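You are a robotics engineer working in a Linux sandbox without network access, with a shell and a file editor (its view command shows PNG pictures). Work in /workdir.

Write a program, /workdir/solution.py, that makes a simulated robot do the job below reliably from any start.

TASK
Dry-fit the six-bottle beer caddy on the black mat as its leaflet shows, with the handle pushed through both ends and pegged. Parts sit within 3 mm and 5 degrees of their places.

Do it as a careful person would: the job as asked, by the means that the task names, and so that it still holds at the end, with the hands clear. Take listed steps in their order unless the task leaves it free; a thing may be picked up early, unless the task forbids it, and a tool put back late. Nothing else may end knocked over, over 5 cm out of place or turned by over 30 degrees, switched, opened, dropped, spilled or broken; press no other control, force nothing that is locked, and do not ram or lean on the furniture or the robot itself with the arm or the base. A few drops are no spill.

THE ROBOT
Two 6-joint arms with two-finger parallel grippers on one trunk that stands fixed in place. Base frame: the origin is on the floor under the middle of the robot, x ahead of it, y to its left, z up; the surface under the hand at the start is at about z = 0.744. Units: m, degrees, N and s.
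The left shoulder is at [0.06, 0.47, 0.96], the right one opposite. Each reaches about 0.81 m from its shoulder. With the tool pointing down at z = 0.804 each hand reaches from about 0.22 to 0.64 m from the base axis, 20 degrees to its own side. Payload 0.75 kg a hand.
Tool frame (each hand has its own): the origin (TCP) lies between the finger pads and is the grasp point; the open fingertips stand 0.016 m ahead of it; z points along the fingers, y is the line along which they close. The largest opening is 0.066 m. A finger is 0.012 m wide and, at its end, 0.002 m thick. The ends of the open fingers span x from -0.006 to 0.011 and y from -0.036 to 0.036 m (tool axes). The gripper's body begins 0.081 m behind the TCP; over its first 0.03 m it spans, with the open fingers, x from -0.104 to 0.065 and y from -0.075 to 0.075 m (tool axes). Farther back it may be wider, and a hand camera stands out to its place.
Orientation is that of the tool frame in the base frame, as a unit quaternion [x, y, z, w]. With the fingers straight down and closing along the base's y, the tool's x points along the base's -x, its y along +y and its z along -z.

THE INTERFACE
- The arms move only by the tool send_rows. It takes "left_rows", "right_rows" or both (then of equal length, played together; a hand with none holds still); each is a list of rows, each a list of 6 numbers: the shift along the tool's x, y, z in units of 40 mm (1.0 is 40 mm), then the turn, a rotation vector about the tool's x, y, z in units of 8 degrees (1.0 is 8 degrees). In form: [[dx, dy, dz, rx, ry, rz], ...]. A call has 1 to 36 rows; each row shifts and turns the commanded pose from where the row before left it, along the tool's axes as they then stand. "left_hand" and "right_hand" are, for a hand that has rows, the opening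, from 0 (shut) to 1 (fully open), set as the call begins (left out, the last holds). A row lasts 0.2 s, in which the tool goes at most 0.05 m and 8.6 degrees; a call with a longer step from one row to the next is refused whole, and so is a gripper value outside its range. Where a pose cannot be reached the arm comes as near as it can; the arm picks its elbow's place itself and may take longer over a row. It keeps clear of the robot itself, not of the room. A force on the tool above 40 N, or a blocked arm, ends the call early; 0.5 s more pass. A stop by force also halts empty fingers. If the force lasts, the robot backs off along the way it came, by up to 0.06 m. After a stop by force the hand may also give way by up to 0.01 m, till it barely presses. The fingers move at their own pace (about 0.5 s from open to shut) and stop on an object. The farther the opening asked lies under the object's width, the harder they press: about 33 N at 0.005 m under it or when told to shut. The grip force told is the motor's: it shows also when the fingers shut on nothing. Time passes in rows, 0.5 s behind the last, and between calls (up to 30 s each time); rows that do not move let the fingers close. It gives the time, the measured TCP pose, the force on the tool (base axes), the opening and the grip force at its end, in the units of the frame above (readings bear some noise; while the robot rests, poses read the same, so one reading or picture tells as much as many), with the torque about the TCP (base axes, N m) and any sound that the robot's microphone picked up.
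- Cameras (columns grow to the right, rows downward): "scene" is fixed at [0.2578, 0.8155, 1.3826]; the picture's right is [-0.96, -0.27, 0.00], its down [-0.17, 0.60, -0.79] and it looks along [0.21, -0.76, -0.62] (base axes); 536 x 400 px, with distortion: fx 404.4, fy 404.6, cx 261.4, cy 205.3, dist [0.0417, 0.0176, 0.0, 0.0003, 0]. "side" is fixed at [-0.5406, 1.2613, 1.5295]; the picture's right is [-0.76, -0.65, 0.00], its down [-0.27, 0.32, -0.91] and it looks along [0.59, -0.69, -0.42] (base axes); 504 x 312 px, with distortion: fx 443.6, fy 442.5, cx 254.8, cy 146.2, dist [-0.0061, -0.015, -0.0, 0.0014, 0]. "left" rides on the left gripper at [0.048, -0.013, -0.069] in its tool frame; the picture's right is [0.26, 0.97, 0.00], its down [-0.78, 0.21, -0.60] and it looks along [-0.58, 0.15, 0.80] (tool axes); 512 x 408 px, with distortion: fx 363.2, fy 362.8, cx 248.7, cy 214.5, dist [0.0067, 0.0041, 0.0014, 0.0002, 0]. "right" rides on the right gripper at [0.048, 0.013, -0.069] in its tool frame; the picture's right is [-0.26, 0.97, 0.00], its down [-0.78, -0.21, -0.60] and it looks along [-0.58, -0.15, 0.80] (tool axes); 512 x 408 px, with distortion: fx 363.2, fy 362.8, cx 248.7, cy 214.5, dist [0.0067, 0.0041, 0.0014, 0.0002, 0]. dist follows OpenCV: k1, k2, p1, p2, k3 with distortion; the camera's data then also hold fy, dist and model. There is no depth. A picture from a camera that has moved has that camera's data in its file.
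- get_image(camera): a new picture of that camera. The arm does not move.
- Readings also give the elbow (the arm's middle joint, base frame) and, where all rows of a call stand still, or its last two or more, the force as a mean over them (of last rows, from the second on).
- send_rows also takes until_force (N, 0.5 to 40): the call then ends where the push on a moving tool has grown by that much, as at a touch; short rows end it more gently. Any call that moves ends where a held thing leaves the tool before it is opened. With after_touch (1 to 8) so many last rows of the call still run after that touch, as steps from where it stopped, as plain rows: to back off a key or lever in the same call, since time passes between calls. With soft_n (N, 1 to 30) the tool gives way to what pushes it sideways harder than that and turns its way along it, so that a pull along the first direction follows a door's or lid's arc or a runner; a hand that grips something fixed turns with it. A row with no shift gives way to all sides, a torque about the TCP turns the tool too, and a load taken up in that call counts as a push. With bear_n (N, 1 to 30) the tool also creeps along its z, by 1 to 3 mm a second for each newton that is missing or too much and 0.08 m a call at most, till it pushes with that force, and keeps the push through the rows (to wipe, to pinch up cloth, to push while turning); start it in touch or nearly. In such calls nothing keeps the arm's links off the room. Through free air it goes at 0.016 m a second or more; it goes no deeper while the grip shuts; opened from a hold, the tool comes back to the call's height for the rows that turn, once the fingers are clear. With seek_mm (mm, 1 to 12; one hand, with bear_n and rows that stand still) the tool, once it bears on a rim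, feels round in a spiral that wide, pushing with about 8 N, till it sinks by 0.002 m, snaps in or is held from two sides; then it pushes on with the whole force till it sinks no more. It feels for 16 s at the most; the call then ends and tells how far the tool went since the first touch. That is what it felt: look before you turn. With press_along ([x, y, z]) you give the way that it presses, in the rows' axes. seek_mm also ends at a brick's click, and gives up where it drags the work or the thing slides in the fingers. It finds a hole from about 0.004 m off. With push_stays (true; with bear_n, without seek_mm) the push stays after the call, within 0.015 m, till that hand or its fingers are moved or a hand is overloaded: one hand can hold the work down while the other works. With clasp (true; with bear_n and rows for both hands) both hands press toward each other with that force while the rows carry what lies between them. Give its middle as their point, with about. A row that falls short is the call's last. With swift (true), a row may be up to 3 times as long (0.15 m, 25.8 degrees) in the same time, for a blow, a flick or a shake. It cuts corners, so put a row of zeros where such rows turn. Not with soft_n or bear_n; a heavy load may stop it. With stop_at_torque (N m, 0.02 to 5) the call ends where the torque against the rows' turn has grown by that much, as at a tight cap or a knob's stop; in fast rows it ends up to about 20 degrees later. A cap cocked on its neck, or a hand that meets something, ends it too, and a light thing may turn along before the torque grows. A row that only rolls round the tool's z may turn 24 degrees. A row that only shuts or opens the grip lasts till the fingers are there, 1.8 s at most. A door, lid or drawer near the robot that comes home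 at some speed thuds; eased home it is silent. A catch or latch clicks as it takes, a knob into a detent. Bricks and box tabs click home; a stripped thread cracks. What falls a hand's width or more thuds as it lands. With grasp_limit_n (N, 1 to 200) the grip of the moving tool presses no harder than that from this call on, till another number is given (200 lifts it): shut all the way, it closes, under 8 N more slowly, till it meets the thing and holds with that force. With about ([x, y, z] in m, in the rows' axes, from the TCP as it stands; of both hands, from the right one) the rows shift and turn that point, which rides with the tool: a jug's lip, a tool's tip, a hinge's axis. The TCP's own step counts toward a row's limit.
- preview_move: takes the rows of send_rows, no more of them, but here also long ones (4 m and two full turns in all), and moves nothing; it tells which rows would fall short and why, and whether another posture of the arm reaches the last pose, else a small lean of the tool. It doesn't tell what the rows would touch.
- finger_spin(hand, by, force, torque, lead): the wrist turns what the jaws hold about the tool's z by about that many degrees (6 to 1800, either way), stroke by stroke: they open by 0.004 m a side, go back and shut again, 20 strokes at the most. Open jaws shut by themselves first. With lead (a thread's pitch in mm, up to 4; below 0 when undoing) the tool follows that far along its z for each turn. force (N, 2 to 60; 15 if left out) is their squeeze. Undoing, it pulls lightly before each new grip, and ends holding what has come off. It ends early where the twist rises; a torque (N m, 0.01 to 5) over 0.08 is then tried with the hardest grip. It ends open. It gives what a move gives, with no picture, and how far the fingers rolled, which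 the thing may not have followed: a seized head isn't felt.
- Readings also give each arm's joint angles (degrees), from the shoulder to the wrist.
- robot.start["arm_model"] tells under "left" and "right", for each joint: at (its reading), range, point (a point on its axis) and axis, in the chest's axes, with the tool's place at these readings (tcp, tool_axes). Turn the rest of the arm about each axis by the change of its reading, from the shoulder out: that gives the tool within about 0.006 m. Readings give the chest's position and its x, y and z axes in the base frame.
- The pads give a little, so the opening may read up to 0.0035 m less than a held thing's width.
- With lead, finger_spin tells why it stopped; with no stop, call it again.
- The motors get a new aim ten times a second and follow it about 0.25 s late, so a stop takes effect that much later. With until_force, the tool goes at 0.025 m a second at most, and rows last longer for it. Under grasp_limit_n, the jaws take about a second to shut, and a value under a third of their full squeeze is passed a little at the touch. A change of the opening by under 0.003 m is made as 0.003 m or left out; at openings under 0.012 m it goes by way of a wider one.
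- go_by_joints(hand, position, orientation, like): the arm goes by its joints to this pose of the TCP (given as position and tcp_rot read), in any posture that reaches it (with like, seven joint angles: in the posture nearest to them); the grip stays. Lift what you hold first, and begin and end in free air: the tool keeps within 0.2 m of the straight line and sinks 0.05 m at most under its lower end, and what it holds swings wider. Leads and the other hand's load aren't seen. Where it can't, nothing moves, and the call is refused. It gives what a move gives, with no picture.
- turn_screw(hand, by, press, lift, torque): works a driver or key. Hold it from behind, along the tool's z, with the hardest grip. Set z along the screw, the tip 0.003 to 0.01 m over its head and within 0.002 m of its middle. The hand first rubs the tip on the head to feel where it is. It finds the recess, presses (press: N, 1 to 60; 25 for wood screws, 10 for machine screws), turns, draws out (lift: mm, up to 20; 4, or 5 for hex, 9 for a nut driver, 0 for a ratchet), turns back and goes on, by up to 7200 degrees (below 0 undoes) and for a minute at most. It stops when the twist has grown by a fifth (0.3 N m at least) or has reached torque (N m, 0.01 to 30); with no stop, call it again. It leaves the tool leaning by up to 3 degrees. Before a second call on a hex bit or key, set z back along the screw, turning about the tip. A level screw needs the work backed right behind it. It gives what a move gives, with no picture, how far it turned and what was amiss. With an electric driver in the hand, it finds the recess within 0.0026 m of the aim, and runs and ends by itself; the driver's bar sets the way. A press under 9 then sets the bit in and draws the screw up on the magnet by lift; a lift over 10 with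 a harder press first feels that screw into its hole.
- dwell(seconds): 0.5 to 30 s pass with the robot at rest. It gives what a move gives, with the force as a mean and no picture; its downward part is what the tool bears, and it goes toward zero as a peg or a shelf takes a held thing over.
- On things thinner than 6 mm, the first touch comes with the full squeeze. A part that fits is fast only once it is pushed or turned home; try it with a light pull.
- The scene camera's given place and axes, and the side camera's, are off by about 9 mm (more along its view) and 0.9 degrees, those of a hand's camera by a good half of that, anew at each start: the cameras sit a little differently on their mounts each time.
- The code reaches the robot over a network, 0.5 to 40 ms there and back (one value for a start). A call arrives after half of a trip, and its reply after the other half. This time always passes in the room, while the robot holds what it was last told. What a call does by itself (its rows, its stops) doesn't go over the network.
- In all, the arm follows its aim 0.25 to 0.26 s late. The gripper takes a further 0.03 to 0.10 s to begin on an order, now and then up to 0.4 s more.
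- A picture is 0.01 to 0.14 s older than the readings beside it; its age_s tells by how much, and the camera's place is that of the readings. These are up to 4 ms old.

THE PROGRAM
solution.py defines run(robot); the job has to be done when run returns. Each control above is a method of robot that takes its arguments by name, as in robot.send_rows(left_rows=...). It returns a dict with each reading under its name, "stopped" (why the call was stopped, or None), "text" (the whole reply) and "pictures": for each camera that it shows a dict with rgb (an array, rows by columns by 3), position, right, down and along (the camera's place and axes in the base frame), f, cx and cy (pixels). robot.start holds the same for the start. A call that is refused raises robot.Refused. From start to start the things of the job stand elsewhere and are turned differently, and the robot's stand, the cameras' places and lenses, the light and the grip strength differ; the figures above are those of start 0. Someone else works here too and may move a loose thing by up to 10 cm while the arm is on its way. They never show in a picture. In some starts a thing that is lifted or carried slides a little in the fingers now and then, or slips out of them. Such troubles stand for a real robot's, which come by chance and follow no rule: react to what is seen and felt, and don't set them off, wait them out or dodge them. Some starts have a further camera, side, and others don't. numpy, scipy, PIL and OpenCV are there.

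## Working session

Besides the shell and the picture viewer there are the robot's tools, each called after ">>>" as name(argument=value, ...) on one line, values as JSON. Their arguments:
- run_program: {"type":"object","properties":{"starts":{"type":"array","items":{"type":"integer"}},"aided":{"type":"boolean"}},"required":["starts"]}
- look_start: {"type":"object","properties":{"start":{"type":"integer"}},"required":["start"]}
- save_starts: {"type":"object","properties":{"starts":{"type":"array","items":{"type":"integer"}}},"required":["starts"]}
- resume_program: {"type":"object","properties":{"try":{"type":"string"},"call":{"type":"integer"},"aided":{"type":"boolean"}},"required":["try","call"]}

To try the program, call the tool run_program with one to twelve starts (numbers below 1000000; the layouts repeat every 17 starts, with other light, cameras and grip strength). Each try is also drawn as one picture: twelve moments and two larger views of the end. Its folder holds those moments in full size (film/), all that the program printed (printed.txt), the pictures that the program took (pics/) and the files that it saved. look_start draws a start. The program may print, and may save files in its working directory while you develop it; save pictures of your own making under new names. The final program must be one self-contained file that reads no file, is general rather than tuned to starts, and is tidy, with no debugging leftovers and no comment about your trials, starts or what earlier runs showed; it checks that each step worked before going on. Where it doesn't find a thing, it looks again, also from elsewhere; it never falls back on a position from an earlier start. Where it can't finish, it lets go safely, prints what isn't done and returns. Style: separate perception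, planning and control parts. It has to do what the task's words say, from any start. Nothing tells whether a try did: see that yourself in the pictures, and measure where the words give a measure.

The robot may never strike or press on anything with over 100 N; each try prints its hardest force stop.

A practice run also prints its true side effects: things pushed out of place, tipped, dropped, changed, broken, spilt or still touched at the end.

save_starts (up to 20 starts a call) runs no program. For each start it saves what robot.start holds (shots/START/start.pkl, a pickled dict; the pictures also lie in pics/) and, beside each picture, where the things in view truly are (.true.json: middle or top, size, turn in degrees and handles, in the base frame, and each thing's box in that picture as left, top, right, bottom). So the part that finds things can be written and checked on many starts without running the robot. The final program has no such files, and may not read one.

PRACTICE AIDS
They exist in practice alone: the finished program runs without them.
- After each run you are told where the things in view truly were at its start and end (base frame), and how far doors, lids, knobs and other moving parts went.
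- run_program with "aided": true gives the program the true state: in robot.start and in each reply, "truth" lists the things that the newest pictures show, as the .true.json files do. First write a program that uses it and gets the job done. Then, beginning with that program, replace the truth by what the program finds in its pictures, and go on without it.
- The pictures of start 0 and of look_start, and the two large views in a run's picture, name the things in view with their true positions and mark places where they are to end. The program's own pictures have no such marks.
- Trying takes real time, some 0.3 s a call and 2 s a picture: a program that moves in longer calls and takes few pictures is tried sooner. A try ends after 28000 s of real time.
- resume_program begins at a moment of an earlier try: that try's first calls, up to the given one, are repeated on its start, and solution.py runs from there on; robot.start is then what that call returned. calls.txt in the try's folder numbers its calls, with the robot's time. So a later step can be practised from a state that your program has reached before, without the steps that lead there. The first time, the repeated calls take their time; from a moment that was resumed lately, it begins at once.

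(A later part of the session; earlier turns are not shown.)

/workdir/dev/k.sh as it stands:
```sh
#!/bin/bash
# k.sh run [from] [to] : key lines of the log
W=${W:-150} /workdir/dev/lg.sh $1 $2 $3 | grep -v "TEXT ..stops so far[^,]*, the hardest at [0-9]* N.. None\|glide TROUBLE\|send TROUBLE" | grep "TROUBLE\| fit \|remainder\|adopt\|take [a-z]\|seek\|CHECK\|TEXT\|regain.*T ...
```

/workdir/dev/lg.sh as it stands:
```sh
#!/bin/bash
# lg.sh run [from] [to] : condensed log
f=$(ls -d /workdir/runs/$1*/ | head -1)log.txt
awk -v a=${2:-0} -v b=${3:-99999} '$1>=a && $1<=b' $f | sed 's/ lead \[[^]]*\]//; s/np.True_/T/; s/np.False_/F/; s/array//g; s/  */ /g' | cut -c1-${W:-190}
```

```bash
cd /workdir && W=260 dev/lg.sh 029_start111 226 270 | cut -c1-260; cat src/l_crew.py
```

```text
 226 278 look -> left floor0 948/0.50 end_panel0 755/0.60 end_panel1 1064/0.45 long_divider0 709/0.57 red_slat0 153/0.56 red_slat1 71/0.65 top_rail0 783/0.67 top_rail1 794/0.69
 226 278 fit -> (([-0.1, 0.3, -0.1, 0.3, 0.2, 0.1]), 'floor', ([ 0.2, -1.7, -0.2, -0.2, -0.1, -3.7]))
 226 278 adopt -> ('long_divider0', T, ([-0.1, 0.3, -0.1, 0.3, 0.2, 0.1]))
 226 278 CHECKPOINT 5 short divider 226
 226 278 inspect pale_slat1 trust [0.9 3. ]
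 226 278 best -> left promise 0.76
 227 279 travel -> 2 corners q[36. 23. 94. -1. 71. 66.] left err [ 1.6 -1.6 2. ] 0.7 F [ 0. 1. -8.] w 65.6
 228 280 look -> left red_slat0 260/0.69 red_slat1 590/0.65 pale_slat0 1155/0.71 pale_slat1 1235/0.74 pale_slat2 1069/0.69 pale_slat3 837/0.69 peg1 120/0.74
 228 280 inspect -> trust [3. 3.]
 228 281 plan -> [('right', 0.0)]
 228 281 take short_divider0 right c[-40. 0. 61.] tilt 60 head -1 q[ 49. 32. 122. -114. 46. 153.] cost 0.0
 229 282 travel -> 4 corners q[ 60. 20. 133. -101. 50. 149.] right err [-1.5 -0.7 -0.4] 0.3 F [0. 2. 4.] w 66.0
 230 283 look -> right floor0 147/0.59 end_panel0 635/0.44 short_divider0 465/0.63 short_divider1 620/0.64
 231 284 glide -> right err [-0.7 -0.9 -1.8] 0.5 F [-6. -6. 6.] w 34.0
 232 285 look -> right floor0 268/0.70 end_panel0 186/0.52 short_divider0 661/0.55 short_divider1 182/0.78
 233 285 glide -> right err [-0.8 1. -0.4] 0.4 F [-5. -7. 5.] w 34.0
 233 285 settle [-0.8 -1. 0.5 0.4 -0.2 0.1]
 235 285 settle -> [-0.1 0.7 -1. -0.3 -0.1 -0.2]
 236 286 take -> [-0. -0. 1. 0. 0. 0.]
 237 286 TEXT ['stopped in row 6 (right hand): the held thing left the tool; the commanded pose is now the measured one'] stopped in row 6 (right hand): the held thing left the tool; the commanded pose is now the measured one
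 238 287 send TROUBLE the short divider slipped out of the right hand
 238 287 glide TROUBLE the short divider slipped out of the right hand
 238 287 recover 
 239 287 grip -> right F [-2. -3. -1.] w 8.0
 239 287 seek short_divider0
 240 288 look -> scene floor0 172/0.38 end_panel0 183/0.48 end_panel1 360/0.38 red_slat0 199/0.31 red_slat1 367/0.46 pale_slat0 368/0.43 pale_slat1 378/0.45 pale_slat2 390/0.46 pale_slat3 402/0.46 top_rail1 230/0.50 handle0 97/0.72
 241 289 look -> side floor0 157/0.20 end_panel0 372/0.43 end_panel1 162/0.47 short_divider1 247/0.59 top_rail0 140/0.40 top_rail1 120/0.45
 241 291 best -> [727. 548. 777.] x[-0.81 0.21 0.55] z[0.56 0. 0.83] score 88 wit 0 [(80, 203), (0, 0)]
 241 291 inspect short_divider0 trust [0. 0.]
 241 291 best -> left promise 3.17
 242 292 travel -> 2 corners q[ 5. 40. 72. -11. 55. 48.] left err [-2.5 -0.5 -6. ] 0.9 F [-16. 1. 2.] w 65.6
 243 293 look -> left 
 243 293 inspect -> trust [0. 0.]
 243 296 best -> [649. 432. 778.] x[-0.82 -0.09 0.56] z[ 0.57 -0.14 0.81] score 166 wit 0 [(-27, 169), (0, 0), (156, 675)]
 243 296 inspect short_divider0 trust [0. 0.]
 243 297 best -> left promise 1.03
 244 298 travel -> 2 corners q[16. 47. 49. -2. 74. 90.] left err [-1.9 -2.5 -6.7] 0.7 F [-22. 7. -2.] w 65.6
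 245 299 look -> left pale_slat1 318/0.62 pale_slat2 364/0.59 pale_slat3 233/0.58 peg1 207/0.68
 245 299 inspect -> trust [0. 0.]
 245 302 best -> [717. 611. 751.] x[ 0.15 -0.98 -0.13] z[ 0.48 -0.04 0.88] score 103 wit 1 [(25, 71), (0, 0), (51, 209), (18, 118)]
 245 302 inspect short_divider0 trust [0. 0.]
 245 303 best -> left promise 2.87
 246 304 travel -> 2 corners q[-4. 52. 44. 3. 60. 89.] left err [-1.7 2.8 -3. ] 0.6 F [-24. -1. 1.] w 65.6
 247 305 look -> left 
 247 305 inspect -> trust [0. 0.]
 247 310 best -> [789. 610. 760.] x[-1. -0.01 -0.01] z[ 0.01 -0.97 -0.24] score 319 wit 1 [(11, 80), (0, 0), (38, 395), (13, 265), (240, 713)]
 247 310 inspect short_divider0 trust [0. 0.]
 247 310 best -> left promise 3.36
 248 311 travel -> 3 corners q[ 3. 40. 77. -14. 34. 25.] left err [-3.6 -0.3 -6.2] 0.9 F [20. -1. -5.] w 65.6
 249 312 look -> left 
 249 312 inspect -> trust [0. 0.]
 249 318 best -> [789. 609. 763.] x[-1. 0. -0.01] z[-0. -0.96 -0.29] score 390 wit 1 [(11, 80), (0, 0), (47, 391), (17, 258), (247, 710), (43, 414)]
 249 318 inspect short_divider0 trust [0. 0.]
 249 318 best -> left promise 3.39
 250 320 travel -> 3 corners q[ -2. 47. 61. -60. 42. -101.] left err [-2.9 -0.2 -8.6] 0.8 F [-1. 1. 4.] w 65.6
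 251 321 look -> left 
 251 321 inspect -> trust [0. 0.]
 251 328 best -> [789. 609. 763.] x[-1. 0.01 -0.01] z[-0. -0.96 -0.29] score 376 wit 1 [(11, 80), (0, 0), (44, 389), (17, 262), (241, 711), (41, 416), (-19, 372)]
 251 328 inspect short_divider0 trust [0. 0.]
 251 328 best TROUBLE there is no place to look from
 251 328 best TROUBLE there is no place to look from
 251 328 inspect TROUBLE the short divider cannot be looked at
 251 328 seek TROUBLE the short divider cannot be looked at
 251 328 seek short_divider0
 252 330 look -> scene floor0 100/0.38 end_panel0 489/0.52 end_panel1 505/0.46 long_divider0 106/0.56 short_divider1 68/0.43 pale_slat2 82/0.49 pale_slat3 317/0.44 top_rail0 90/0.45 top_rail1 91/0.36
 253 330 look -> side floor0 168/0.18! end_panel0 385/0.39 end_panel1 173/0.51 short_divider1 247/0.58 top_rail0 161/0.45 top_rail1 120/0.41
 253 333 best -> [543. 164. 997.] x[-0.41 0.7 0.58] z[-0.29 0.51 -0.81] score 49 wit 0 [(46, 188), (-1, 7)]
 253 333 inspect short_divider0 trust [0. 0.]
 253 333 best -> left promise 0.73
 256 336 travel -> 3 corners q[ 25. 35. 42. 15. 80. 155.] left err [-0. 0.2 3.9] 0.4 F [-1. 1. -6.] w 65.6
 257 337 look -> left floor0 654/0.54 end_panel0 251/0.44 end_panel1 1400/0.53 long_divider0 302/0.48 red_slat0 679/0.65 red_slat1 621/0.72 pale_slat0 629/0.67 pale_slat1 625/0.69 pale_slat2 554/0.70 pale_slat3 478/0.70 top_rail0 698/0.43 top_rail1 483/0.52 ha
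 257 337 inspect -> trust [0. 0.]
 257 340 best -> [510. 178. 844.] x[-0.83 0.02 0.56] z[-0.56 -0.04 -0.83] score 138 wit 1 [(-1, 7), (0, 0), (127, 307)]
 257 340 inspect short_divider0 trust [0. 0.]
 257 341 best -> left promise 0.53
 259 344 travel -> 3 corners q[ 25. 39. 73. 11. 61. -122.] left err [-0.3 -0.4 -1.6] 0.2 F [ 1. -0. 4.] w 65.6
 260 345 look -> left floor0 865/0.69 end_panel1 975/0.52 red_slat0 1011/0.68 red_slat1 544/0.59 pale_slat0 318/0.73 top_rail0 401/0.58 top_rail1 639/0.57 handle0 317/0.75
 260 345 inspect -> trust [0. 0.]
 260 348 best -> [325. 94. 781.] x[-0.22 -0.97 -0.12] z[ 0.82 -0.25 0.51] score 207 wit 1 [(-3, 18), (0, 0), (-8, 61), (193, 482)]
 260 348 inspect short_divider0 trust [0. 0.]
 260 349 best -> left promise 0.53
 261 351 travel -> 4 corners q[ 65. 30. 92. -30. 59. -95.] left err [ 0.1 -1.8 2. ] 0.2 F [ 7. -15. -4.] w 65.6
 262 352 look -> left red_slat0 410/0.66 top_rail0 793/0.64 top_rail1 724/0.77 handle0 375/0.69
 262 352 inspect -> trust [0. 0.]
 262 356 best -> [443. 1. 748.] x[ 0.01 -1. 0.01] z[-1. -0.01 -0.03] score 109 wit 0 [(-2, 15), (0, 2), (14, 63), (10, 65), (63, 598)]
 262 356 inspect short_divider0 trust [0. 0.]
 262 356 best -> right promise 0.84
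 263 358 travel -> 3 corners q[44. 33. 80. 33. 61. 78.] right err [-0.9 -0.9 1.2] 0.3 F [-11. -11. 0.] w 66.0
 264 359 look -> right floor0 760/0.70 end_panel0 338/0.55 end_panel1 79/0.46 top_rail0 1308/0.68 top_rail1 1210/0.80 handle0 325/0.52
 264 359 inspect -> trust [0. 0.]
 264 364 best -> [443. -32. 740.] x[-0. 1. -0.] z[-1. -0. 0.] score 223 wit 1 [(-1, 7), (-2, 10), (-7, 67), (0, 0), (129, 491), (126, 567)]
 264 364 inspect short_divider0 trust [0. 0.]
 264 365 best -> right promise 0.72
 265 366 travel -> 3 corners q[46. 27. 93. 29. 37. 97.] right err [-0.7 0.1 -0.8] 0.2 F [12. 12. -3.] w 66.0
 266 367 look -> right floor0 849/0.64 end_panel0 700/0.60 top_rail0 1206/0.65 top_rail1 1115/0.67 handle0 299/0.55
 266 367 inspect -> trust [0. 0.]
 266 373 best -> [444. -33. 739.] x[-0. 1. -0.] z[-1. -0. 0.02] score 376 wit 2 [(-1, 7), (-2, 11), (-7, 65), (0, 0), (124, 485), (117, 581), (197, 674)]
 266 373 seek -> (False, '[444. -33. 739.] x[-0. 1. -0.] z[-1. -0. 0.02]')
 266 373 plan -> [('right', 0.0)]
 266 373 take short_divider1 right c[-40. 0. 61.] tilt 53 head -1 q[ 39. 25. 130. -119. 36. 152.] cost 0.0
 267 375 travel -> 3 corners q[ 49. 9. 140. -102. 39. 141.] right err [ 0.7 -0.5 2.9] 0.4 F [ 7. 8. -7.] w 66.0
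 268 376 look -> right floor0 150/0.65 end_panel0 266/0.49 short_divider1 494/0.61
 269 377 glide -> right err [-1.2 -0.4 -2.2] 0.5 F [-6. -3. 5.] w 34.0
 270 378 regain -> ('end_panel0', False)
 270 378 regain -> ('floor0', False)
 270 378 look -> right floor0 214/-0.03! end_panel0 144/-0.01! short_divider1 717/0.58


# ---------------------------------------------------------------- control: both arms and the cameras

class Crew:
    """Takes pictures and moves the arms, keeping each out of the other's way."""

    RESTS = np.array([20, -22, 108, 0, 80, 20]) * DEG

    def __init__(self, robot, world):
        self.robot, self.world = robot, world
        self.drives = {hand: Drive(robot, world, hand) for hand in world.hands.values()}

    def look(self, name, recent=None):
        sighting = Sighting(self.world, name, Picture(self.robot.get_image(camera=name)["pictures"][name]))
        sighting.absorb()
        if name in HANDS:
            sighting.review(recent)
        return sighting

    def space(self, hand, opening=None, others=None):
        part = self.world.held(hand)
        return Space(self.world, hand, opening, part and (part, part.value), others=others)

    def sweep(self, hand, tools, opening=None):
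        """The room that an arm and its load take in some tool poses."""
        part = self.world.held(hand)
        return ([Space.arm_of(hand, q, opening) for q in hand.linkage.joints(tools)]
                + ([part.shape.boxes.at(tool @ part.value).grown(8 * MM) for tool in tools] if part else []))

    def rest(self, hand):
        if norm(hand.q - self.RESTS) > 0.1:
            space = self.space(hand)
            self.drives[hand].travel(space, space.route(hand.q, self.RESTS))

    def go(self, hand, q, opening=None, further=()):
        """Brings an arm to joint angles. The other, if it is idle, first makes room for that and for further tool poses."""
        other = self.world.other(hand)
        room = self.sweep(hand, np.array([hand.linkage.tool(q), *further]), opening)
        if not self.world.held(other) and Space.arm_of(other).clearance(Boxes.join(room), 0.02) < 0.01:
            self.rest(other)
        space = self.space(hand, opening and max(opening, hand.opening))
        try:
            corners = space.route(hand.q, q, patience=150)
        except NoWay:
            if not self.world.held(other):
                self.rest(other)
            space = self.space(hand, opening and max(opening, hand.opening))
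            corners = space.route(hand.q, q)
        self.drives[hand].travel(space, corners, opening)

    def watching_opening(self, watcher):
        return watcher.opening if self.world.held(watcher) else FULL_OPEN

    def post(self, watcher, question, others=(), used=()):
        """The posture from which an arm answers a question best, clear of further boxes."""
        opening, watcher.opening = watcher.opening, self.watching_opening(watcher)
        try:
            space = self.space(watcher, others=[Space.arm_of(self.world.other(watcher)), *others])
            return Lookout(self.world, watcher, used).best(space, question)[0]
        finally:
            watcher.opening = opening

    def stand(self, watcher, q):
        if norm(watcher.q - q) > DEG or watcher.opening < self.watching_opening(watcher) - 5 * MM:
            self.go(watcher, q, None if self.world.held(watcher) else FULL_OPEN)

    def inspect(self, part, used=()):
        """Looks closely, with an idle hand, at where a part is thought to be."""
        at = part.pose @ frame(place=part.shape.middle)
        for watcher in sorted(self.world.idle(), key=lambda hand: norm(hand.linkage.shoulder - at[:3, 3])):
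            with suppress(NoWay):
                with doubting(self.world, part):
                    q = self.post(watcher, Question(self.world, part, (part.parent, at, spread(1, np.inf))), used=used)
                self.stand(watcher, q)
                return self.look(watcher.name, part)
        raise NoWay(f"the {part.kind.name} cannot be looked at")


class Search:
    """Makes sure that the loose parts are where they are thought to be, and finds those that are not."""

    def __init__(self, crew, sightings=()):
        self.crew, self.world, self.sightings = crew, crew.world, list(sightings)

    def check(self, part):
        used = []
        while not part.lost and abs(part.sureness) < 1 and len(used) < 3:
            part.trust = np.maximum(part.trust, 0)
            self.sightings.append(self.crew.inspect(part, used))
            used.append(self.world.cameras[self.sightings[-1].name].pose[:3, 3])
        if part.trust[0] < 1 or part.sureness < 0:
            self.world.lose(part)
        else:
            part.trust = np.maximum(part.trust, 1)

    def sweep(self, unseen):
        views = [(*Lookout(self.world, hand).widest(self.crew.space(hand, FULL_OPEN), unseen), hand) for hand in self.world.idle()]
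        _, q, hand = max(views, key=lambda view: view[0])
        self.crew.stand(hand, q)
        return self.crew.look(hand.name)

    def seek(self, part):
        """Follows the best guess until two cameras from different sides bear it out."""
        if all(sighting.name in HANDS for sighting in self.sightings):
            self.sightings += [self.crew.look(name) for name in self.world.cameras if name not in HANDS]
        unseen, refuted, used, best = Unseen(self.world, part.pose[:3, 3]), [], [], (0, 0, None)
        for sighting in self.sightings:
            unseen.strike(sighting)
        for _ in range(14):
            finder = Finder(self.world, self.sightings, refuted)
            pose, score = finder.best(part)
            witnesses, deniers = finder.witnesses(part, pose)
            if deniers > 1:
                witnesses = []
            best = max(best, (len(witnesses), score, pose), key=lambda guess: guess[:2])
            sights = unit(np.reshape(witnesses, (-1, 3)) - pose[:3, 3])
            if np.min(sights @ sights.T, initial=1) < np.cos(15 * DEG):
                best = (2, score, pose)
                break
            if norm(pose[:3, 3] - part.pose[:3, 3]) > 0.03:
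                used = []
            if score > 20 and len(used) < 3 and deniers < 2:
                part.reset(pose, spread(3, 3))
                self.sightings.append(self.crew.inspect(part, used + witnesses))
                used.append(self.world.cameras[self.sightings[-1].name].pose[:3, 3])
            else:
                refuted += [pose[:3, 3]] if score > 20 else []
                self.sightings.append(self.sweep(unseen))
            unseen.strike(self.sightings[-1])
        if best[0]:
            part.reset(best[2], spread(1.5, 3 if part.kind is PEG else 1))
            part.lost, part.trust[:] = False, (1, 0)
            self.check(part)
        part.sought = part.lost

    def run(self, parts):
        self.world.searching = True
        try:
            for part in parts:
                self.check(part)
            for part in sorted(parts, key=lambda each: -each.shape.radius):
                if part.lost:
                    self.seek(part)
        finally:
            self.world.searching = False
```

```bash
cd /workdir && cat src/f_find.py src/j_look.py
```

```text
# ---------------------------------------------------------------- perception: finding what is not where it was

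class Marks:
    """Points spread evenly along the edges of a solid."""

    def __init__(self, edges, soft, count):
        lengths = norm(edges[:, 1] - edges[:, 0])
        ends = np.cumsum(lengths)
        at = (np.arange(count) + 0.5) * ends[-1] / count
        row = np.searchsorted(ends, at)
        along = unit(edges[row, 1] - edges[row, 0])
        self.point, self.step = edges[row, 1] - along * (ends[row] - at)[:, None], along * ends[-1] / count
        self.faces, self.soft = edges[row, 2:], soft[row]
        self.inner = self.point - 2.5 * MM * self.faces.sum(1)

    def shown(self, eyes):
        """For each place of an eye, the marks that are turned toward it."""
        first, second = (eyes @ face.T > np.sum(face * self.point, 1) for face in self.faces.transpose(1, 0, 2))
        return np.where(self.soft, first != second, first | second)


class Clue:
    """What one picture shows besides the things that are known."""

    CELL, FAR = 4, 5.0

    def __init__(self, picture, eye, screens, bodies=(), table=None):
        """screens: boxes in whose outline nothing can be told; table: the pose of the table, if it is known."""
        self.picture, self.eye = picture, eye
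        cells = np.dstack(np.meshgrid(*[np.arange(0, n, self.CELL) + self.CELL / 2 for n in picture.size]))
        ends = apply(eye, picture.rays(cells).reshape(-1, 3) * self.FAR)

        def depth(sets):
            shares = np.min([np.ones(len(ends)), *[boxes.entry(eye[:3, 3], ends) for boxes in sets]], 0)
            fine = np.kron(shares.reshape(cells.shape[:2]), np.ones((self.CELL, self.CELL)))
            return fine[:picture.size[1], :picture.size[0]].astype(np.float32) * self.FAR

        solids = [(body.shape, body.pose) for body in bodies] + ([] if table is None else [(TABLE_TOP, table)])
        screened = depth([screens])
        self.depth = np.minimum(screened, depth([shape.boxes.at(pose) for shape, pose in solids]))
        unknown = ((screened > self.depth) | (screened == self.FAR)).astype(np.uint8)
        if solids:
            known = Stretches(picture, eye, solids, range(len(solids)), screens, margin=-5)
            halves = known.normal[:, ::-1] * [0.5, -0.5] * known.length[:, None]
            cv2.polylines(unknown, np.round(np.stack([known.pixel - halves, known.pixel + halves], 1)).astype(np.int32), False, 0, 3)
        self.edges, self.unknown = Edges(picture.edges.strength * unknown, picture.edges.angle), unknown > 0
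        painted = depth([body.boxes.grown(2 * MM) for body in bodies if body.kind and body.kind.red])
        self.red = np.where((painted <= self.depth) & (painted < self.FAR), np.minimum(picture.redness, 0), picture.redness)

    def pixels(self, points):
        """The pixels of points in the camera's axes, their indices, and whether the points are in sight."""
        pixels = self.picture.project(points)
        u, v = np.moveaxis(np.clip(pixels + 0.5, 0, self.picture.size - 1).astype(np.int32), -1, 0)
        clear = (points[..., 2] > 0.03) & (points[..., 2] < self.depth[v, u] * 1.02 + 4 * MM)
        return pixels, (v, u), clear & self.picture.inside(pixels)

    def score(self, marks, poses, blur, red=None):
        return np.concatenate([self.weigh(marks, some, blur, red)[0] for some in np.array_split(poses, len(poses) // 500 + 1)])

    def weigh(self, marks, poses, blur, red):
        """For each pose of a solid: how much edge (pixels) speaks for it, less what speaks against it, and how much is in sight."""
        to_camera = inv(self.eye) @ poses
        turns, places = to_camera[:, :3, :3].transpose(0, 2, 1), to_camera[:, None, :3, 3]
        shown = marks.shown(inv(to_camera)[:, :3, 3])
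        points = (marks.point @ turns + places)[shown]
        pixels, index, clear = self.pixels(points)
        clear &= self.unknown[index]
        shown[shown], points, pixels = clear, points[clear], pixels[clear]
        steps = (marks.step @ turns)[shown]
        steps = (steps[:, :2] - points[:, :2] * steps[:, 2:] / points[:, 2:]) / points[:, 2:] * self.picture.focal
        values = self.edges.near(pixels, self.edges.layers(steps[:, ::-1] * [1, -1]), blur) - 0.2
        if red is not None:
            colour = self.red[self.pixels((marks.inner @ turns + places)[shown])[1]]
            values += 0.5 * colour if red else -0.5 * np.maximum(colour, 0)
        return [np.bincount(np.nonzero(shown)[0], weights * norm(steps), len(poses)) for weights in (values, 1)]

    def guesses(self, marks, turns, red, rng):
        """Poses, with these turns up to a heading, that lay some mark on some edge and rest about on what lies behind."""
        weights = self.edges.strength ** 2 * (self.depth < self.FAR)
        if red:
            weights = weights * np.maximum(cv2.dilate(self.red, np.ones((5, 5))), 0.002)
        count = len(turns)
        v, u = np.divmod(np.searchsorted(np.cumsum(weights, dtype=float), rng.random(count) * weights.sum(dtype=float) * 0.9999), weights.shape[1])
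        along = np.c_[-np.sin(self.edges.angle[v, u]), np.cos(self.edges.angle[v, u])]
        ray, beside = (self.picture.rays(np.c_[u, v] + step) @ self.eye[:3, :3].T for step in (0.0, along))
        plane, mark = np.cross(ray, beside), rng.integers(len(marks.point), size=count)
        point, step = (np.einsum("nij,nj->ni", turns, column[mark]) for column in (marks.point, marks.step))
        a, b = np.sum(plane[:, :2] * step[:, :2], 1), plane[:, 1] * step[:, 0] - plane[:, 0] * step[:, 1]
        either = np.arccos(np.clip(-plane[:, 2] * step[:, 2] / np.maximum(np.hypot(a, b), 1e-15), -1, 1))
        swing = rz(np.where(np.hypot(a, b) > 1e-12, np.arctan2(b, a) + either * rng.choice([-1, 1], count), rng.uniform(0, 7, count)))
        rise = point[:, 2] - (turns[:, 2] @ marks.point.T).min(1) + rng.normal(0, 12 * MM, count) * (rng.random(count) < 0.4)
        places = self.eye[:3, 3] + ray * (self.depth[v, u] - rise / np.maximum(-ray[:, 2], 0.2))[:, None]
        return frame(swing @ turns, places - np.einsum("nij,nj->ni", swing, point))


class Finder:
    """Searches pictures for a part, in whatever pose it lies."""

    def __init__(self, world, sightings, refuted=()):
        """refuted: places at which the part has been looked for in vain."""
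        self.world, self.rng = world, np.random.default_rng()
        bodies, bench = [body for body in world.present() if not isinstance(body.parent, Hand)], world.bench.pose
        self.ground = Boxes.join([TABLE.at(bench), *[body.boxes for body in bodies]])
        self.clues = [Clue(each.picture, bench @ each.eye, Boxes.join([each.screens, SURROUNDINGS]).at(bench), bodies, bench)
                      for each in sightings]
        self.close = [clue for clue, each in zip(self.clues, sightings) if each.name in HANDS]
        self.refuted = refuted

    def turns(self, part, count):
        """Turns in which the part may have come to rest: as it was, on one of its sides, or leaning."""
        size = part.shape.high - part.shape.low
        sides = np.array([ry(-90 * DEG), ry(90 * DEG), rx(90 * DEG), rx(-90 * DEG), np.eye(3), rx(np.pi), part.pose[:3, :3]])
        odds = np.r_[np.repeat(1 / size, 2), np.sum(1 / size)]
        leans = self.rng.normal(0, 20 * DEG, (count, 3)) * (self.rng.random((count, 3)) < 0.25)
        return sides[self.rng.choice(7, count, p=odds / odds.sum())] @ Rotation.from_rotvec(leans).as_matrix()

    def score(self, part, marks, poses, blur):
        """What the pictures say for each pose; less if the part would float or stick in something."""
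        score = sum(clue.score(marks, poses, blur, part.kind.red) for clue in self.clues)
        for place in self.refuted:
            score[norm(poses[:, :3, 3] - place) < 0.3 * part.shape.radius + 10 * MM] = 0
        rows, boxes = score > 0, part.shape.boxes
        core = [np.argmax(np.prod(boxes.halves, 1))]
        floating = np.maximum(boxes.at(poses[rows]).clearance(self.ground, 30 * MM), 0)
        sunk = Boxes(boxes.poses[core], boxes.halves[core]).at(poses[rows]).clearance(self.ground, 0)
        score[rows] /= 1 + (floating / (12 * MM)) ** 2 + (sunk / (8 * MM)) ** 2
        return score

    def witnesses(self, part, pose):
        """The places of the hand cameras that have seen a part plainly at a pose, and how many have seen that it is not there."""
        marks, enough = Marks(part.shape.edges, part.shape.soft, 300), 400 * part.shape.radius + 25
        weighed = [(clue, *np.ravel(clue.weigh(marks, pose[None], 2.5, part.kind.red))) for clue in self.close]
        return ([clue.eye[:3, 3] for clue, score, amount in weighed if score > max(0.22 * amount * part.shape.plainness, enough)],
                sum(score < -max(0.1 * amount, enough / 2) for _, score, amount in weighed))

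    def best(self, part):
        """The pose for which the pictures speak most, and by how much (pixels of edge)."""
        shape, rng = part.shape, self.rng
        marks, poses = Marks(shape.edges, shape.soft, 130), []
        for clue in self.clues:
            guesses = clue.guesses(marks, self.turns(part, 5000), part.kind.red, rng)
            poses.append(guesses[np.argsort(-clue.score(marks, guesses, 4, part.kind.red))[:150]])
        poses = np.concatenate([*poses, part.pose[None]])
        scores = self.score(part, marks, poses, 4)
        size = shape.high - shape.low
        stride = np.r_[4 * MM + 0.06 * size, 12 * MM / np.sqrt(np.sum(size ** 2) - size ** 2)]
        for kept, blur, share in ((100, 4, 1), (70, 4, 1), (50, 4, 0.7), (30, 2.5, 0.6), (20, 2.5, 0.5), (12, 2.5, 0.3),
                                  (8, 1.5, 0.3), (6, 1.5, 0.2), (4, 1.5, 0.15), (3, 1.5, 0.1)):
            poses = poses[np.argsort(-scores)[:kept]]
            steps = rng.normal(size=(len(poses), 900 // kept, 6)) * stride * share
            steps *= (rng.random(steps.shape) < 0.45) * (np.arange(steps.shape[1]) > 0)[:, None]
            turns = Rotation.from_rotvec(steps[..., 3:].reshape(-1, 3)).as_matrix().reshape(*steps.shape[:2], 3, 3)
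            heirs = poses[:, None] @ frame(turns, steps[..., :3] + shape.middle - turns @ shape.middle)
            scores = self.score(part, marks, heirs.reshape(-1, 4, 4), blur).reshape(len(poses), -1)
            poses, scores = heirs[np.arange(len(poses)), np.argmax(scores, 1)], scores.max(1)
        return poses[np.argmax(scores)], scores.max()


def bench_guesses(world):
    """For each camera, the pose of the bench that fits its picture best."""
    solids = [(shape, np.eye(4)) for shape in (*RACKS, MAT)] + [(kind.shape, pose) for kind, pose, _ in RACKED]
    edges = np.vstack([shape.edges @ pose[:3, :3].T + np.outer([1, 1, 0, 0], pose[:3, 3]) for shape, pose in solids])
    soft, rng = np.concatenate([shape.soft for shape, _ in solids]), np.random.default_rng(0)
    marks, arms = Marks(edges, soft, 500), Boxes.join([hand.boxes() for hand in world.hands.values()])
    for name, picture in sorted(world.pictures.items(), key=lambda item: item[0] in HANDS):
        clue = Clue(picture, world.cameras[name].pose, arms)
        steps = rng.uniform([0.4, -0.3, -25 * DEG], [0.7, 0.3, 25 * DEG], (12000, 3))
        for blur, jitter in ((5, 12), (4, 6), (2.5, 3), (1.5, 1)):
            poses = frame(rz(steps[:, 2]), np.c_[steps[:, :2], np.full(len(steps), TABLE_HEIGHT)])
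            order = np.argsort(-clue.score(marks, poses, blur))[:60]
            steps = np.repeat(steps[order], 20, 0) + rng.normal(size=(1200, 3)) * jitter * [MM, MM, 0.25 * DEG]
        yield poses[order[0]]


def first_sight(start):
    """The world as the first pictures show it, and the sightings of it."""
    tried = []
    for bench in bench_guesses(World(start)):
        world = World(start)
        world.furnish(bench)
        sightings = [Sighting(world, name, world.pictures[name]) for name in sorted(world.pictures, key=HANDS.__contains__)]
        for sighting in sightings:
            if sighting.name in HANDS:
                sighting.lay([world.hands[sighting.name]])
            sighting.absorb()
        for sighting in sightings:
            sighting.assess()
        support = min(sighting.total(world.present()).support[0] for sighting in sightings if sighting.name in HANDS)
        tried.append((support, world, sightings))
        if support > 0.4:
            break
    return max(tried, key=lambda each: each[0])


# ---------------------------------------------------------------- planning: where to look from

class Question:
    """How a frame stands against others. Each term is another frame, a pose, and the tolerance in its axes."""

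    def __init__(self, world, frame_, *terms):
        self.world, self.frame, self.terms = world, frame_, terms
        self.point = terms[0][1][:3, 3]
        roots = [each.root for each in (frame_, *[term[0] for term in terms]) if isinstance(each, Body)]
        self.bodies = [body for body in world.present() if body.root in roots and norm(body.pose[:3, 3] - self.point) < 0.35]

    def doubt(self, cov=None):
        """What is open of the answer, as a share of the tolerance."""
        rows = np.vstack([self.frame.against(other, at) / tolerance[:, None] for other, at, tolerance in self.terms])
        variances = np.sum(rows @ (self.world.belief.cov if cov is None else cov) * rows, 1)
        return np.sum(variances ** 2) ** 0.25


@contextmanager
def supposing(world, hand, q):
    """Lets the world be, for a while, as if the arm stood at these joint angles."""
    saved, read = world.belief.save(), hand.parent.read
    hand.move(hand.reading_for(q))
    try:
        yield
    finally:
        world.belief.restore(saved)
        hand.parent.read = read


@contextmanager
def doubting(world, part):
    """Lets the world be, for a while, as if a part were only roughly known."""
    saved, lost, part.lost = world.belief.save(), part.lost, False
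    part.disturb(spread(4, 4))
    try:
        yield
    finally:
        world.belief.restore(saved)
        part.lost = lost


class Lookout:
    """Finds the posture from which a hand's camera tells the most."""

    def __init__(self, world, hand, used=()):
        """used: places of cameras whose lines of sight are to be avoided."""
        self.world, self.hand, self.camera, self.used = world, hand, world.cameras[hand.name], used
        self.rng = np.random.default_rng()

    def eyes(self, point, ranges, number=8000):
        """Camera poses all around a point that look at it."""
        sights = unit(self.rng.normal(size=(number, 3)))
        sights[:, 2] = 0.1 - np.abs(sights[:, 2])
        along = unit(sights + self.rng.normal(0, 0.12, (number, 3)))
        right = unit(np.cross(along, self.rng.normal(size=(number, 3))))
        return frame(np.stack([right, np.cross(along, right), along], 2), point - sights * self.rng.uniform(*ranges, (number, 1)))

    def postures(self, space, eyes, point, count):
        """Free postures for some of the camera poses, rather those that are near the point and have it in plain sight."""
        q = self.hand.linkage.joints(eyes @ inv(self.camera.value))
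        fresh = np.all([unit(eyes[:, :3, 3] - point) @ unit(place - point) < np.cos(28 * DEG) for place in self.used], 0)
        rows = np.flatnonzero((self.hand.linkage.leeway(q) > 4 * DEG) & fresh)[:1200]
        rows = rows[space.clearance(q[rows]) >= 0.8 * space.SAFE]
        screens = Boxes.join([Space.arm_of(self.world.other(self.hand), margin=0), *[body.boxes for body in self.world.present()]])
        places = eyes[rows, :3, 3]
        ends = point + 0.02 * unit(places - point)
        hidden = [screens.entry(place, end[None])[0] < 1 for place, end in zip(places[:300], ends)]
        costs = (space.length(self.hand.q, q[rows]) * 0.5 + 4 * norm(places - point) + self.rng.exponential(0.4, len(rows)))[:300]
        return q[rows[np.argsort(costs + 0.7 * np.array(hidden))[:count]]]

    def promise(self, question):
        """The doubt that a picture from the present posture would leave."""
        sighting = Sighting(self.world, self.hand.name, self.world.pictures[self.hand.name])
        seen = sighting.stretches(question.bodies, spacing=24, margin=15)
        if len(seen) < 3:
            return question.doubt()
        return question.doubt(self.world.belief.narrowed(seen.rows, sighting.worth(seen, 0.7)))

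    def best(self, space, question):
        """The best posture for a question, and the doubt that it leaves."""
        may_stay = space.clearance(self.hand.q) >= 0.6 * space.SAFE and not self.used
        found = [(np.log(self.promise(question)), self.hand.q)] if may_stay else []
        eyes = self.eyes(question.point, (0.13, 0.38))
        for count in (20, 12):
            for q in self.postures(space, eyes, question.point, count):
                effort = 0.1 + 0.15 * space.length(self.hand.q, q)
                with supposing(self.world, self.hand, q):
                    found.append((np.log(self.promise(question)) + effort, q))
            if not found:
                raise NoWay("there is no place to look from")
            found.sort(key=lambda each: each[0])
            steps = self.rng.normal(size=(150, 6)) * spread(25, 8)
            eyes = self.hand.linkage.tool(found[0][1]) @ self.camera.value @ frame(Rotation.from_rotvec(steps[:, 3:]).as_matrix(), steps[:, :3])
        return found[0][1], np.exp(found[0][0])

    def widest(self, space, unseen):
        """The posture that shows the most of what has not been seen yet, and how much that is."""
        found = [(0, self.hand.q)]
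        for point in self.rng.choice(unseen.points, 6, p=unseen.odds / unseen.odds.sum()):
            for q in self.postures(space, self.eyes(point, (0.25, 0.42), 1500), point, 5):
                shown = unseen.shown(self.world.pictures[self.hand.name], self.hand.linkage.tool(q) @ self.camera.value, self.hand, q)
                found.append((unseen.odds @ shown / (1 + 0.3 * space.length(self.hand.q, q)), q))
        return max(found, key=lambda each: each[0])


class Unseen:
    """The spots of the bench where a lost part may still be."""

    def __init__(self, world, last):
        self.world = world
        x, y = grid(np.arange(-0.3, 0.17, 0.03), np.arange(-0.43, 0.6, 0.03))
        above = apply(world.bench.pose, np.c_[x, y, np.full(len(x), 0.4)])
        self.things = Boxes.join([TABLE.at(world.bench.pose), *[body.boxes for body in world.present()]])
        drops = np.array([min(self.things.entry(point, point[None] - 0.5 * EZ)[0], 0.8) for point in above])
        self.points = above - np.outer(0.5 * drops - 10 * MM, EZ)
        self.odds = 1 + 8 * np.exp(-0.5 * (norm((self.points - last)[:, :2]) / 0.1) ** 2)

    def shown(self, picture, eye, hand, q):
        """Which spots a hand's camera has in plain sight."""
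        points = local(eye, self.points)
        screens = Boxes.join([self.things, *[FINGERS[side].boxes.at(hand.linkage.tool(q) @ shift(y=side * FULL_OPEN / 2)) for side in FINGERS]])
        near = picture.inside(picture.project(points), 15) & (points[:, 2] > 0.05) & (norm(points) < 0.55)
        near[near] = np.isinf(screens.entry(eye[:3, 3], self.points[near]))
        return near

    def strike(self, sighting):
        if sighting.name in HANDS:
            eye, hand = self.world.bench.pose @ sighting.eye, self.world.hands[sighting.name]
            q = hand.linkage.joints(eye @ inv(sighting.camera.value))
            self.odds[self.shown(sighting.picture, eye, hand, q)] *= 0.15
```

```bash
cd /workdir && for f in runs/0*/log.txt; do grep -n "held thing left\|send TROUBLE.*slipped" $f | while IFS=: read n rest; do echo "$f $(echo $rest | cut -c1-90) <<< $(head -n $n $f | grep -a ' take [a-z]\| fit [a-z]' | tail -1 | cut -c1-70 | tr -s ' ')"; done; done | cut -c6-220
```

```text
021_start9/log.txt 308 389 TEXT ['stopped in row 10 (right hand): the held thing left the tool; the commanded <<<  295 359 fit red_slat0 fitting 2.7 right c[-125. -0. -8.] tilt 5
021_start9/log.txt 309 389 send TROUBLE the red slat slipped out of the right hand <<<  295 359 fit red_slat0 fitting 2.7 right c[-125. -0. -8.] tilt 5
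024_start44/log.txt 464 547 TEXT ['stopped in row 6 (left hand): the held thing left the tool; the commanded p <<<  455 540 take pale_slat3 left c[18. 0. 7.] tilt 14 head 178 q[10. 
024_start44/log.txt 465 548 send TROUBLE the pale slat slipped out of the left hand <<<  455 540 take pale_slat3 left c[18. 0. 7.] tilt 14 head 178 q[10. 
024_start52/log.txt 425 514 TEXT ['stopped in row 4 (left hand): the held thing left the tool; the commanded p <<<  417 507 take pale_slat2 left c[0. 0. 7.] tilt 8 head 178 q[ 17. 30
024_start52/log.txt 426 514 send TROUBLE the pale slat slipped out of the left hand <<<  417 507 take pale_slat2 left c[0. 0. 7.] tilt 8 head 178 q[ 17. 30
029_start111/log.txt 237 286 TEXT ['stopped in row 6 (right hand): the held thing left the tool; the commanded  <<<  228 281 take short_divider0 right c[-40. 0. 61.] tilt 60 head -1
029_start111/log.txt 238 287 send TROUBLE the short divider slipped out of the right hand <<<  228 281 take short_divider0 right c[-40. 0. 61.] tilt 60 head -1
029_start113/log.txt 628 769 TEXT ['stopped in row 4 (left hand): the held thing left the tool; the commanded p <<<  621 763 take pale_slat3 left c[0. 0. 7.] tilt 16 head 178 q[23. 37.
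029_start113/log.txt 629 769 send TROUBLE the pale slat slipped out of the left hand <<<  621 763 take pale_slat3 left c[0. 0. 7.] tilt 16 head 178 q[23. 37.
```

```bash
cd /workdir && dev/k.sh 029_start113 270 830 | cut -c1-150 | grep -v "regain" | head -150
```

```text
277 fit pale_slat0 f4.5 right c[-125. 0. 8.] tilt 74 head 86 q[ 4. 58. 61. 79. 76. -116.] cost 9.8
286 rem 1.7 a 2.5 off [-1.3 -1.5 1.7 -0. 0. 0.3]
289 fit -> (([-0. , -0.1, 0.4, -0. , -0.1, -0.2]), 'floor', ([-0.2, 0. , 0.7, 0.3, 0. , -3.6]))
293 adopt -> ('pale_slat0', T, ([ 0.2, 0.5, 0.5, 1.2, -0.1, -0.1]))
293 CHECKPOINT 8 pale slat 293
293 take pale_slat1 left c[0. 0. 7.] tilt 15 head 179 q[32. 43. 81. 8. 69. 28.] cost 0.5
302 take pale_slat1 right c[75. -0. -7.] tilt 62 head 81 q[ 40. 13. 83. 56. 45. -21.] cost 3.3
312 fit pale_slat1 f1.5 right c[75. -0. -6.] tilt 8 head -97 q[ 38. 45. 68. -6. 73. -46.] cost 3.2
323 rem 2.7 a 1.5 off [ 0.2 1.5 2. 0.2 0.3 -0. ]
325 rem 2.0 a 0.7 off [ 0.2 0.6 0.9 0.2 -0.5 -0.1]
328 fit -> (([ 0.1, 1.3, -0. , 2.3, -0.1, 0.2]), 'floor', ([ 0.2, -0.4, 0.7, 0.3, 0. , -3.8]))
328 adopt -> ('pale_slat1', T, ([ 0.1, 1.3, -0. , 2.3, -0.1, 0.2]))
328 CHECKPOINT 9 red slat 328
328 take red_slat1 left c[0. 0. 7.] tilt 15 head 179 q[ 40. 51. 65. 10. 76. -144.] cost 0.5
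338 take red_slat1 right c[-125. 0. 9.] tilt 33 head 91 q[ 48. 36. 48. 23. 72. -29.] cost 8.7
349 fit red_slat1 f2.7 right c[-123. 0. 9.] tilt 74 head 86 q[ 4. 58. 60. 79. 76. -116.] cost 8.9
360 rem 8.8 a 3.3 off [-1.9 -2.1 7.4 0.2 0.7 0.3]
370 rem 10.0 a 6.1 off [-4.5 -3. 8. 0.3 1.1 0.4]
376 rem 11.3 a 7.6 off [-5.8 -3.8 8.9 0.4 1.3 0.6]
382 rem 10.5 a 7.1 off [-5.9 -2.6 8.8 0.4 0.9 0.6]
384 fit TROUBLE the red slat does not go in
385 fit red_slat1 f2.7 right c[122. -0. 9.] tilt 73 head 86 q[ 4. 58. 60. 79. 76. -116.] cost 9.6
391 rem 8.1 a 3.4 off [-2.2 -2.1 5.5 0.5 1.3 0.2]
397 rem 8.9 a 5.9 off [-5. -2.7 6.7 0.1 1.2 0.2]
403 rem 8.2 a 6.6 off [-4.8 -3. 7.3 0.7 0.5 0.7]
413 rem 8.2 a 5.3 off [-3.4 -2.4 7.1 0.6 0.6 0.8]
415 fit TROUBLE the red slat does not go in
416 fit red_slat1 f2.7 right c[122. -0. 10.] tilt 71 head 86 q[ 4. 57. 60. 77. 75. -114.] cost 10.0
428 rem 8.9 a 5.2 off [-4.5 -1.9 6.9 0.2 1.1 0.3]
440 rem 8.8 a 5.3 off [-4.3 -1.9 7.2 0.2 0.9 0.6]
448 rem 4.7 a 1.5 off [-1.2 0.2 4.6 0.3 -0.1 0.3]
468 rem 4.1 a 2.5 off [-1.8 -0.7 1.7 0.6 -1.3 0.4]
470 fit TROUBLE the red slat does not go in
471 fit red_slat1 f2.7 right c[122. -0. 9.] tilt 74 head 86 q[ 4. 58. 61. 79. 76. -117.] cost 9.7
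477 rem 5.0 a 0.9 off [-0.8 -0.2 4.4 0.5 0.3 0.1]
488 rem 9.7 a 5.0 off [-3.8 -2.3 7. 0.5 1.4 0.4]
496 rem 4.7 a 1.2 off [-0.5 -0.8 4.5 0.4 0.1 0.1]
502 rem 3.9 a 1.0 off [-0.4 -0.7 1.8 0.1 -1.1 0.1]
506 fit -> (([-2.5, -1. , 2.2, -0.1, 0.7, 0.5]), 'floor', ([ 0.4, 0.2, 0.8, 0.4, 0.1, -3.9]))
509 adopt -> ('red_slat1', F, ([-1.7, -0.6, 3. , 0.2, 0. , 0.5]))
514 adopt -> ('red_slat1', T, ([-0.7, -0.5, 2.2, 0.1, 0.2, 0.4]))
514 CHECKPOINT 10 red slat 514
514 take red_slat0 left c[0. 0. 7.] tilt 30 head 1 q[ 56. 41. 90. -41. 39. 86.] cost 0.0
523 take red_slat0 right c[75. -0. -7.] tilt 51 head 88 q[ 55. 9. 83. 35. 47. -30.] cost 1.8
532 fit red_slat0 f0.0 right c[76. 0. -7.] tilt 7 head -96 q[ 38. 44. 68. -6. 73. -47.] cost 1.7
548 rem 2.1 a 1.9 off [-0.1 1.8 1.6 0.5 0.2 -0.1]
550 rem 1.6 a 1.9 off [ 1.8 0.9 0.2 0.1 -0.7 -0.1]
553 fit -> (([-0.5, 0.6, 0.1, -0.4, 0.1, 0.2]), 'floor', ([ 0.1, -0.3, 0.9, 0.4, 0.1, -3.8]))
553 adopt -> ('red_slat0', T, ([-0.5, 0.6, 0.1, -0.4, 0.1, 0.2]))
553 CHECKPOINT 11 pale slat 553
555 seek peg1
559 seek -> (False, '[477. 183. 753.] x[ 0.94 -0.02 0.34] z[0.02 1. 0.03]')
559 take pale_slat2 left c[0. 0. 7.] tilt 1 head 138 q[ 31. 32. 101. -0. 47. 31.] cost 0.5
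569 take pale_slat2 right c[-125. 0. 9.] tilt 50 head 37 q[ 70. 22. 79. -40. 41. 40.] cost 7.2
578 fit pale_slat2 f1.0 right c[-125. 0. 8.] tilt 74 head 86 q[ 4. 59. 59. 79. 76. -116.] cost 6.1
589 rem 24.1 a 5.2 off [-4.2 2.3 23.1 1.2 0.6 0.1]
600 rem 4.0 a 1.9 off [-0.3 -1.5 1.9 0.2 -1.1 0.1]
606 rem 4.2 a 3.1 off [-0.8 -2.7 3.1 0.4 -0.6 -0.1]
617 rem 3.6 a 2.8 off [-0.2 -2.3 2.2 0.2 -0.8 0.2]
621 fit -> (([-1.6, 0.4, 0.9, -0.4, 0.1, 0.3]), 'floor', ([ 0.6, 0.4, 0.8, 0.4, 0.1, -3.8]))
621 adopt -> ('pale_slat2', T, ([-1.6, 0.4, 0.9, -0.4, 0.1, 0.3]))
621 CHECKPOINT 12 pale slat 621
621 take pale_slat3 left c[0. 0. 7.] tilt 16 head 178 q[23. 37. 93. 6. 64. 19.] cost 0.0
628 TEXT ['stopped in row 4 (left hand): the held thing left the tool; the commanded pose is now the measured one'] stopped in row 4 (left hand):
630 seek pale_slat3
637 seek -> (False, '[419. 395. 762.] x[-1. 0. -0.01] z[ 0.01 -0.02 -1. ]')
637 take pale_slat3 left c[18. -0. -7.] tilt 30 head -178 q[21. 44. 85. 11. 79. 15.] cost 0.0
647 take pale_slat3 right c[-55. 0. 7.] tilt 72 head 87 q[38. 19. 83. 76. 47. 55.] cost 1.3
656 fit pale_slat3 f0.0 right c[-55. -0. 7.] tilt 37 head 87 q[ 36. 42. 74. 41. 46. -75.] cost 1.3
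669 rem -0.6 a 4.0 off [ 2.3 2.8 -1. -0.2 -0.2 -0.3]
671 rem -0.6 a 3.6 off [-0.2 2.3 -1.4 -0.2 0.4 0.6]
674 fit -> (([ 0.2, 0.7, -0.5, -0.3, -0.2, 0.2]), 'floor', ([-0.1, 0.1, 0.8, 0.4, 0.1, -3.7]))
674 adopt -> ('pale_slat3', T, ([ 0.2, 0.7, -0.5, -0.3, -0.2, 0.2]))
674 CHECKPOINT 13 top rail 674
674 take top_rail0 right c[-126. 0. -0.] tilt 52 head 88 q[ 13. 38. 119. 86. 50. -150.] cost 2.3
682 fit top_rail0 f0.0 right c[-126. -0. -0.] tilt 52 head 87 q[ 7. 56. 52. 56. 70. -99.] cost 7.7
696 rem 0.5 a 0.3 off [ 0.2 0.2 0.2 0.1 -0.2 -0. ]
710 rem 1.9 a 1.4 off [-0.1 0.7 1.5 0.2 -0.2 -0.3]
713 fit -> (([ 0.2, -0.1, -0.3, -0. , 0.2, 0. ]), 'floor', ([ 0.7, -1. , 0.8, 0.4, 0.1, -4.1]))
713 adopt -> ('top_rail0', T, ([ 0.2, -0.1, -0.3, -0. , 0.2, 0. ]))
713 CHECKPOINT 14 top rail 713
713 take top_rail1 right c[40. 0. 0.] tilt 1 head -179 q[ 54. 45. 78. 1. 57. -36.] cost 0.6
722 fit top_rail1 f0.0 right c[40. 0. -0.] tilt 0 head 154 q[ 39. 40. 67. 0. 73. 133.] cost 2.9
735 rem 0.6 a 0.1 off [-0. -0. 0.4 0. 0.1 -0. ]
741 rem 2.5 a 0.4 off [-0. 0.2 2.4 0.1 -0. 0.1]
744 fit -> (([ 0.1, -0.1, -0.2, -0.4, 0. , -0.1]), 'floor', ([ 0.1, -1.3, 0.8, 0.4, 0.1, -4. ]))
744 adopt -> ('top_rail1', T, ([ 0.1, -0.1, -0.2, -0.4, 0. , -0.1]))
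744 CHECKPOINT 15 handle 744
744 take handle0 right c[-35. 0. -0.] tilt 37 head 91 q[ 41. 27. 128. 93. 28. -135.] cost 0.4
753 fit handle0 f0.0 right c[-34. -0. 0.] tilt 37 head 86 q[ 11. 27. 74. 38. 72. -84.] cost 2.6
766 rem 1.1 a 4.4 off [ 1.1 2.7 -2.5 -0. 0. -0.4]
768 rem 3.3 a 4.8 off [ 3.3 2.4 -2.2 -0.1 0. -0.7]
770 rem 2.1 a 4.6 off [ 2. 2.1 0.6 0. -1.2 -0.7]
772 rem -0.6 a 4.7 off [-0.6 2.6 -1.9 0. -0.3 -0.5]
774 rem 8.6 a 5.9 off [ 8.5 3.3 -2.1 0. -0.2 -0.8]
776 rem 3.1 a 7.0 off [ 3.1 3.6 -2.2 0.4 -0.4 -1. ]
779 fit -> (([111.7, 2.6, -2. , -0.2, -0.4, -1.2]), 'floor', ([ 0.6, -1. , 0.8, 0.4, 0.1, -4. ]))
779 take handle0 right c[-78. 0. 0.] tilt 89 head 17 q[ 43. 29. 108. -147. 52. 68.] cost 2.3
788 fit handle0 f0.0 right c[-78. 1. -0.] tilt 90 head 18 q[ 52. 41. 84. -131. 47. 52.] cost 2.3
808 rem -2.2 a 2.3 off [-2.2 -0.9 -1.6 -0.6 0.3 -0.2]
810 rem 3.5 a 2.1 off [ 3.5 -0.6 -1.4 -0.4 0.3 -0.3]
812 rem 1.9 a 1.7 off [ 1.9 0. -0.7 -0.7 -0.4 0.4]
820 rem 0.9 a 1.6 off [ 0.9 0.8 -1.1 0.2 0.1 0.1]
823 fit -> (([0.8, 0.3, 0.4, 1.2, 0.7, 0.2]), 'floor', ([ 0.8, -0.7, 0.8, 0.4, 0.1, -4.1]))
823 adopt -> ('handle0', T, ([0.8, 0.3, 0.4, 1.2, 0.7, 0.2]))
823 CHECKPOINT 16 peg 823
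823 adopt -> ('handle0', T, ([0.8, 0.3, 0.4, 1.2, 0.7, 0.2]))
823 plan TROUBLE no way was found to bring the peg into its place
823 adopt -> ('handle0', T, ([0.8, 0.3, 0.4, 1.2, 0.7, 0.2]))
823 plan TROUBLE no way was found to bring the peg into its place
823 adopt -> ('handle0', T, ([0.8, 0.3, 0.4, 1.2, 0.7, 0.2]))
823 plan TROUBLE no way was found to bring the peg into its place
823 adopt -> ('handle0', T, ([0.8, 0.3, 0.4, 1.2, 0.7, 0.2]))
823 plan TROUBLE no way was found to bring the peg into its place
823 adopt -> ('handle0', T, ([0.8, 0.3, 0.4, 1.2, 0.7, 0.2]))
823 plan TROUBLE no way was found to bring the peg into its place
823 adopt -> ('handle0', T, ([0.8, 0.3, 0.4, 1.2, 0.7, 0.2]))
823 plan TROUBLE no way was found to bring the peg into its place
823 adopt -> ('handle0', T, ([0.8, 0.3, 0.4, 1.2, 0.7, 0.2]))
823 plan TROUBLE no way was found to bring the peg into its place
823 adopt -> ('handle0', T, ([0.8, 0.3, 0.4, 1.2, 0.7, 0.2]))
823 plan TROUBLE no way was found to bring the peg into its place
823 adopt -> ('handle0', T, ([0.8, 0.3, 0.4, 1.2, 0.7, 0.2]))
823 plan TROUBLE no way was found to bring the peg into its place
823 adopt -> ('handle0', T, ([0.8, 0.3, 0.4, 1.2, 0.7, 0.2]))
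823 plan TROUBLE no way was found to bring the peg into its place
826 END floor0 [ 0.8 -0.7 0.8 0.4 0.1 -4.1] trust [3. 3.]
826 END end_panel0 [-0.1 0.7 0.1 -0.1 0.1 0.2] trust [3. 3.]
826 END end_panel1 [ 0.2 -0.2 2.1 -0.3 -0.2 -0.1] trust [3. 3.]
826 END long_divider0 [-1.5 0.1 -0.4 -0.4 -0. -0.1] trust [3. 3.]
826 END short_divider0 [ 0.3 0.5 -0.2 -0.7 0.4 -0.2] trust [3. 3.]
826 END short_divider1 [ 0.6 1.2 -0.3 -0.2 0.2 0. ] trust [3. 1.56]
826 END red_slat0 [-0.5 0.7 0.5 2. -0.1 -0.1] trust [3. 3.]
826 END red_slat1 [-0.7 0. -0.1 1.3 0.2 0.1] trust [3. 3.]
826 END pale_slat0 [ 0.3 -0.3 0.3 -1.5 0.1 -0. ] trust [3. 3.]
826 END pale_slat1 [ 0.1 0.9 0.5 -1.5 -0.1 -0.3] trust [3. 3.]
826 END pale_slat2 [-0.7 -0.2 -0.1 -0.6 0.2 -0. ] trust [3. 3.]
826 END pale_slat3 [-0.4 0.4 0.2 -1.3 -0. -0.1] trust [2.79 3. ]
826 END top_rail0 [-0.4 -0.3 -0.5 0.6 0.1 -0. ] trust [3. 3.]
826 END top_rail1 [-0.9 -0.1 0.3 -1.2 0.2 -0.2] trust [3. 3.]
826 END handle0 [0.8 0.3 0.4 1.2 0.7 0.2] trust [3. 3.]
```

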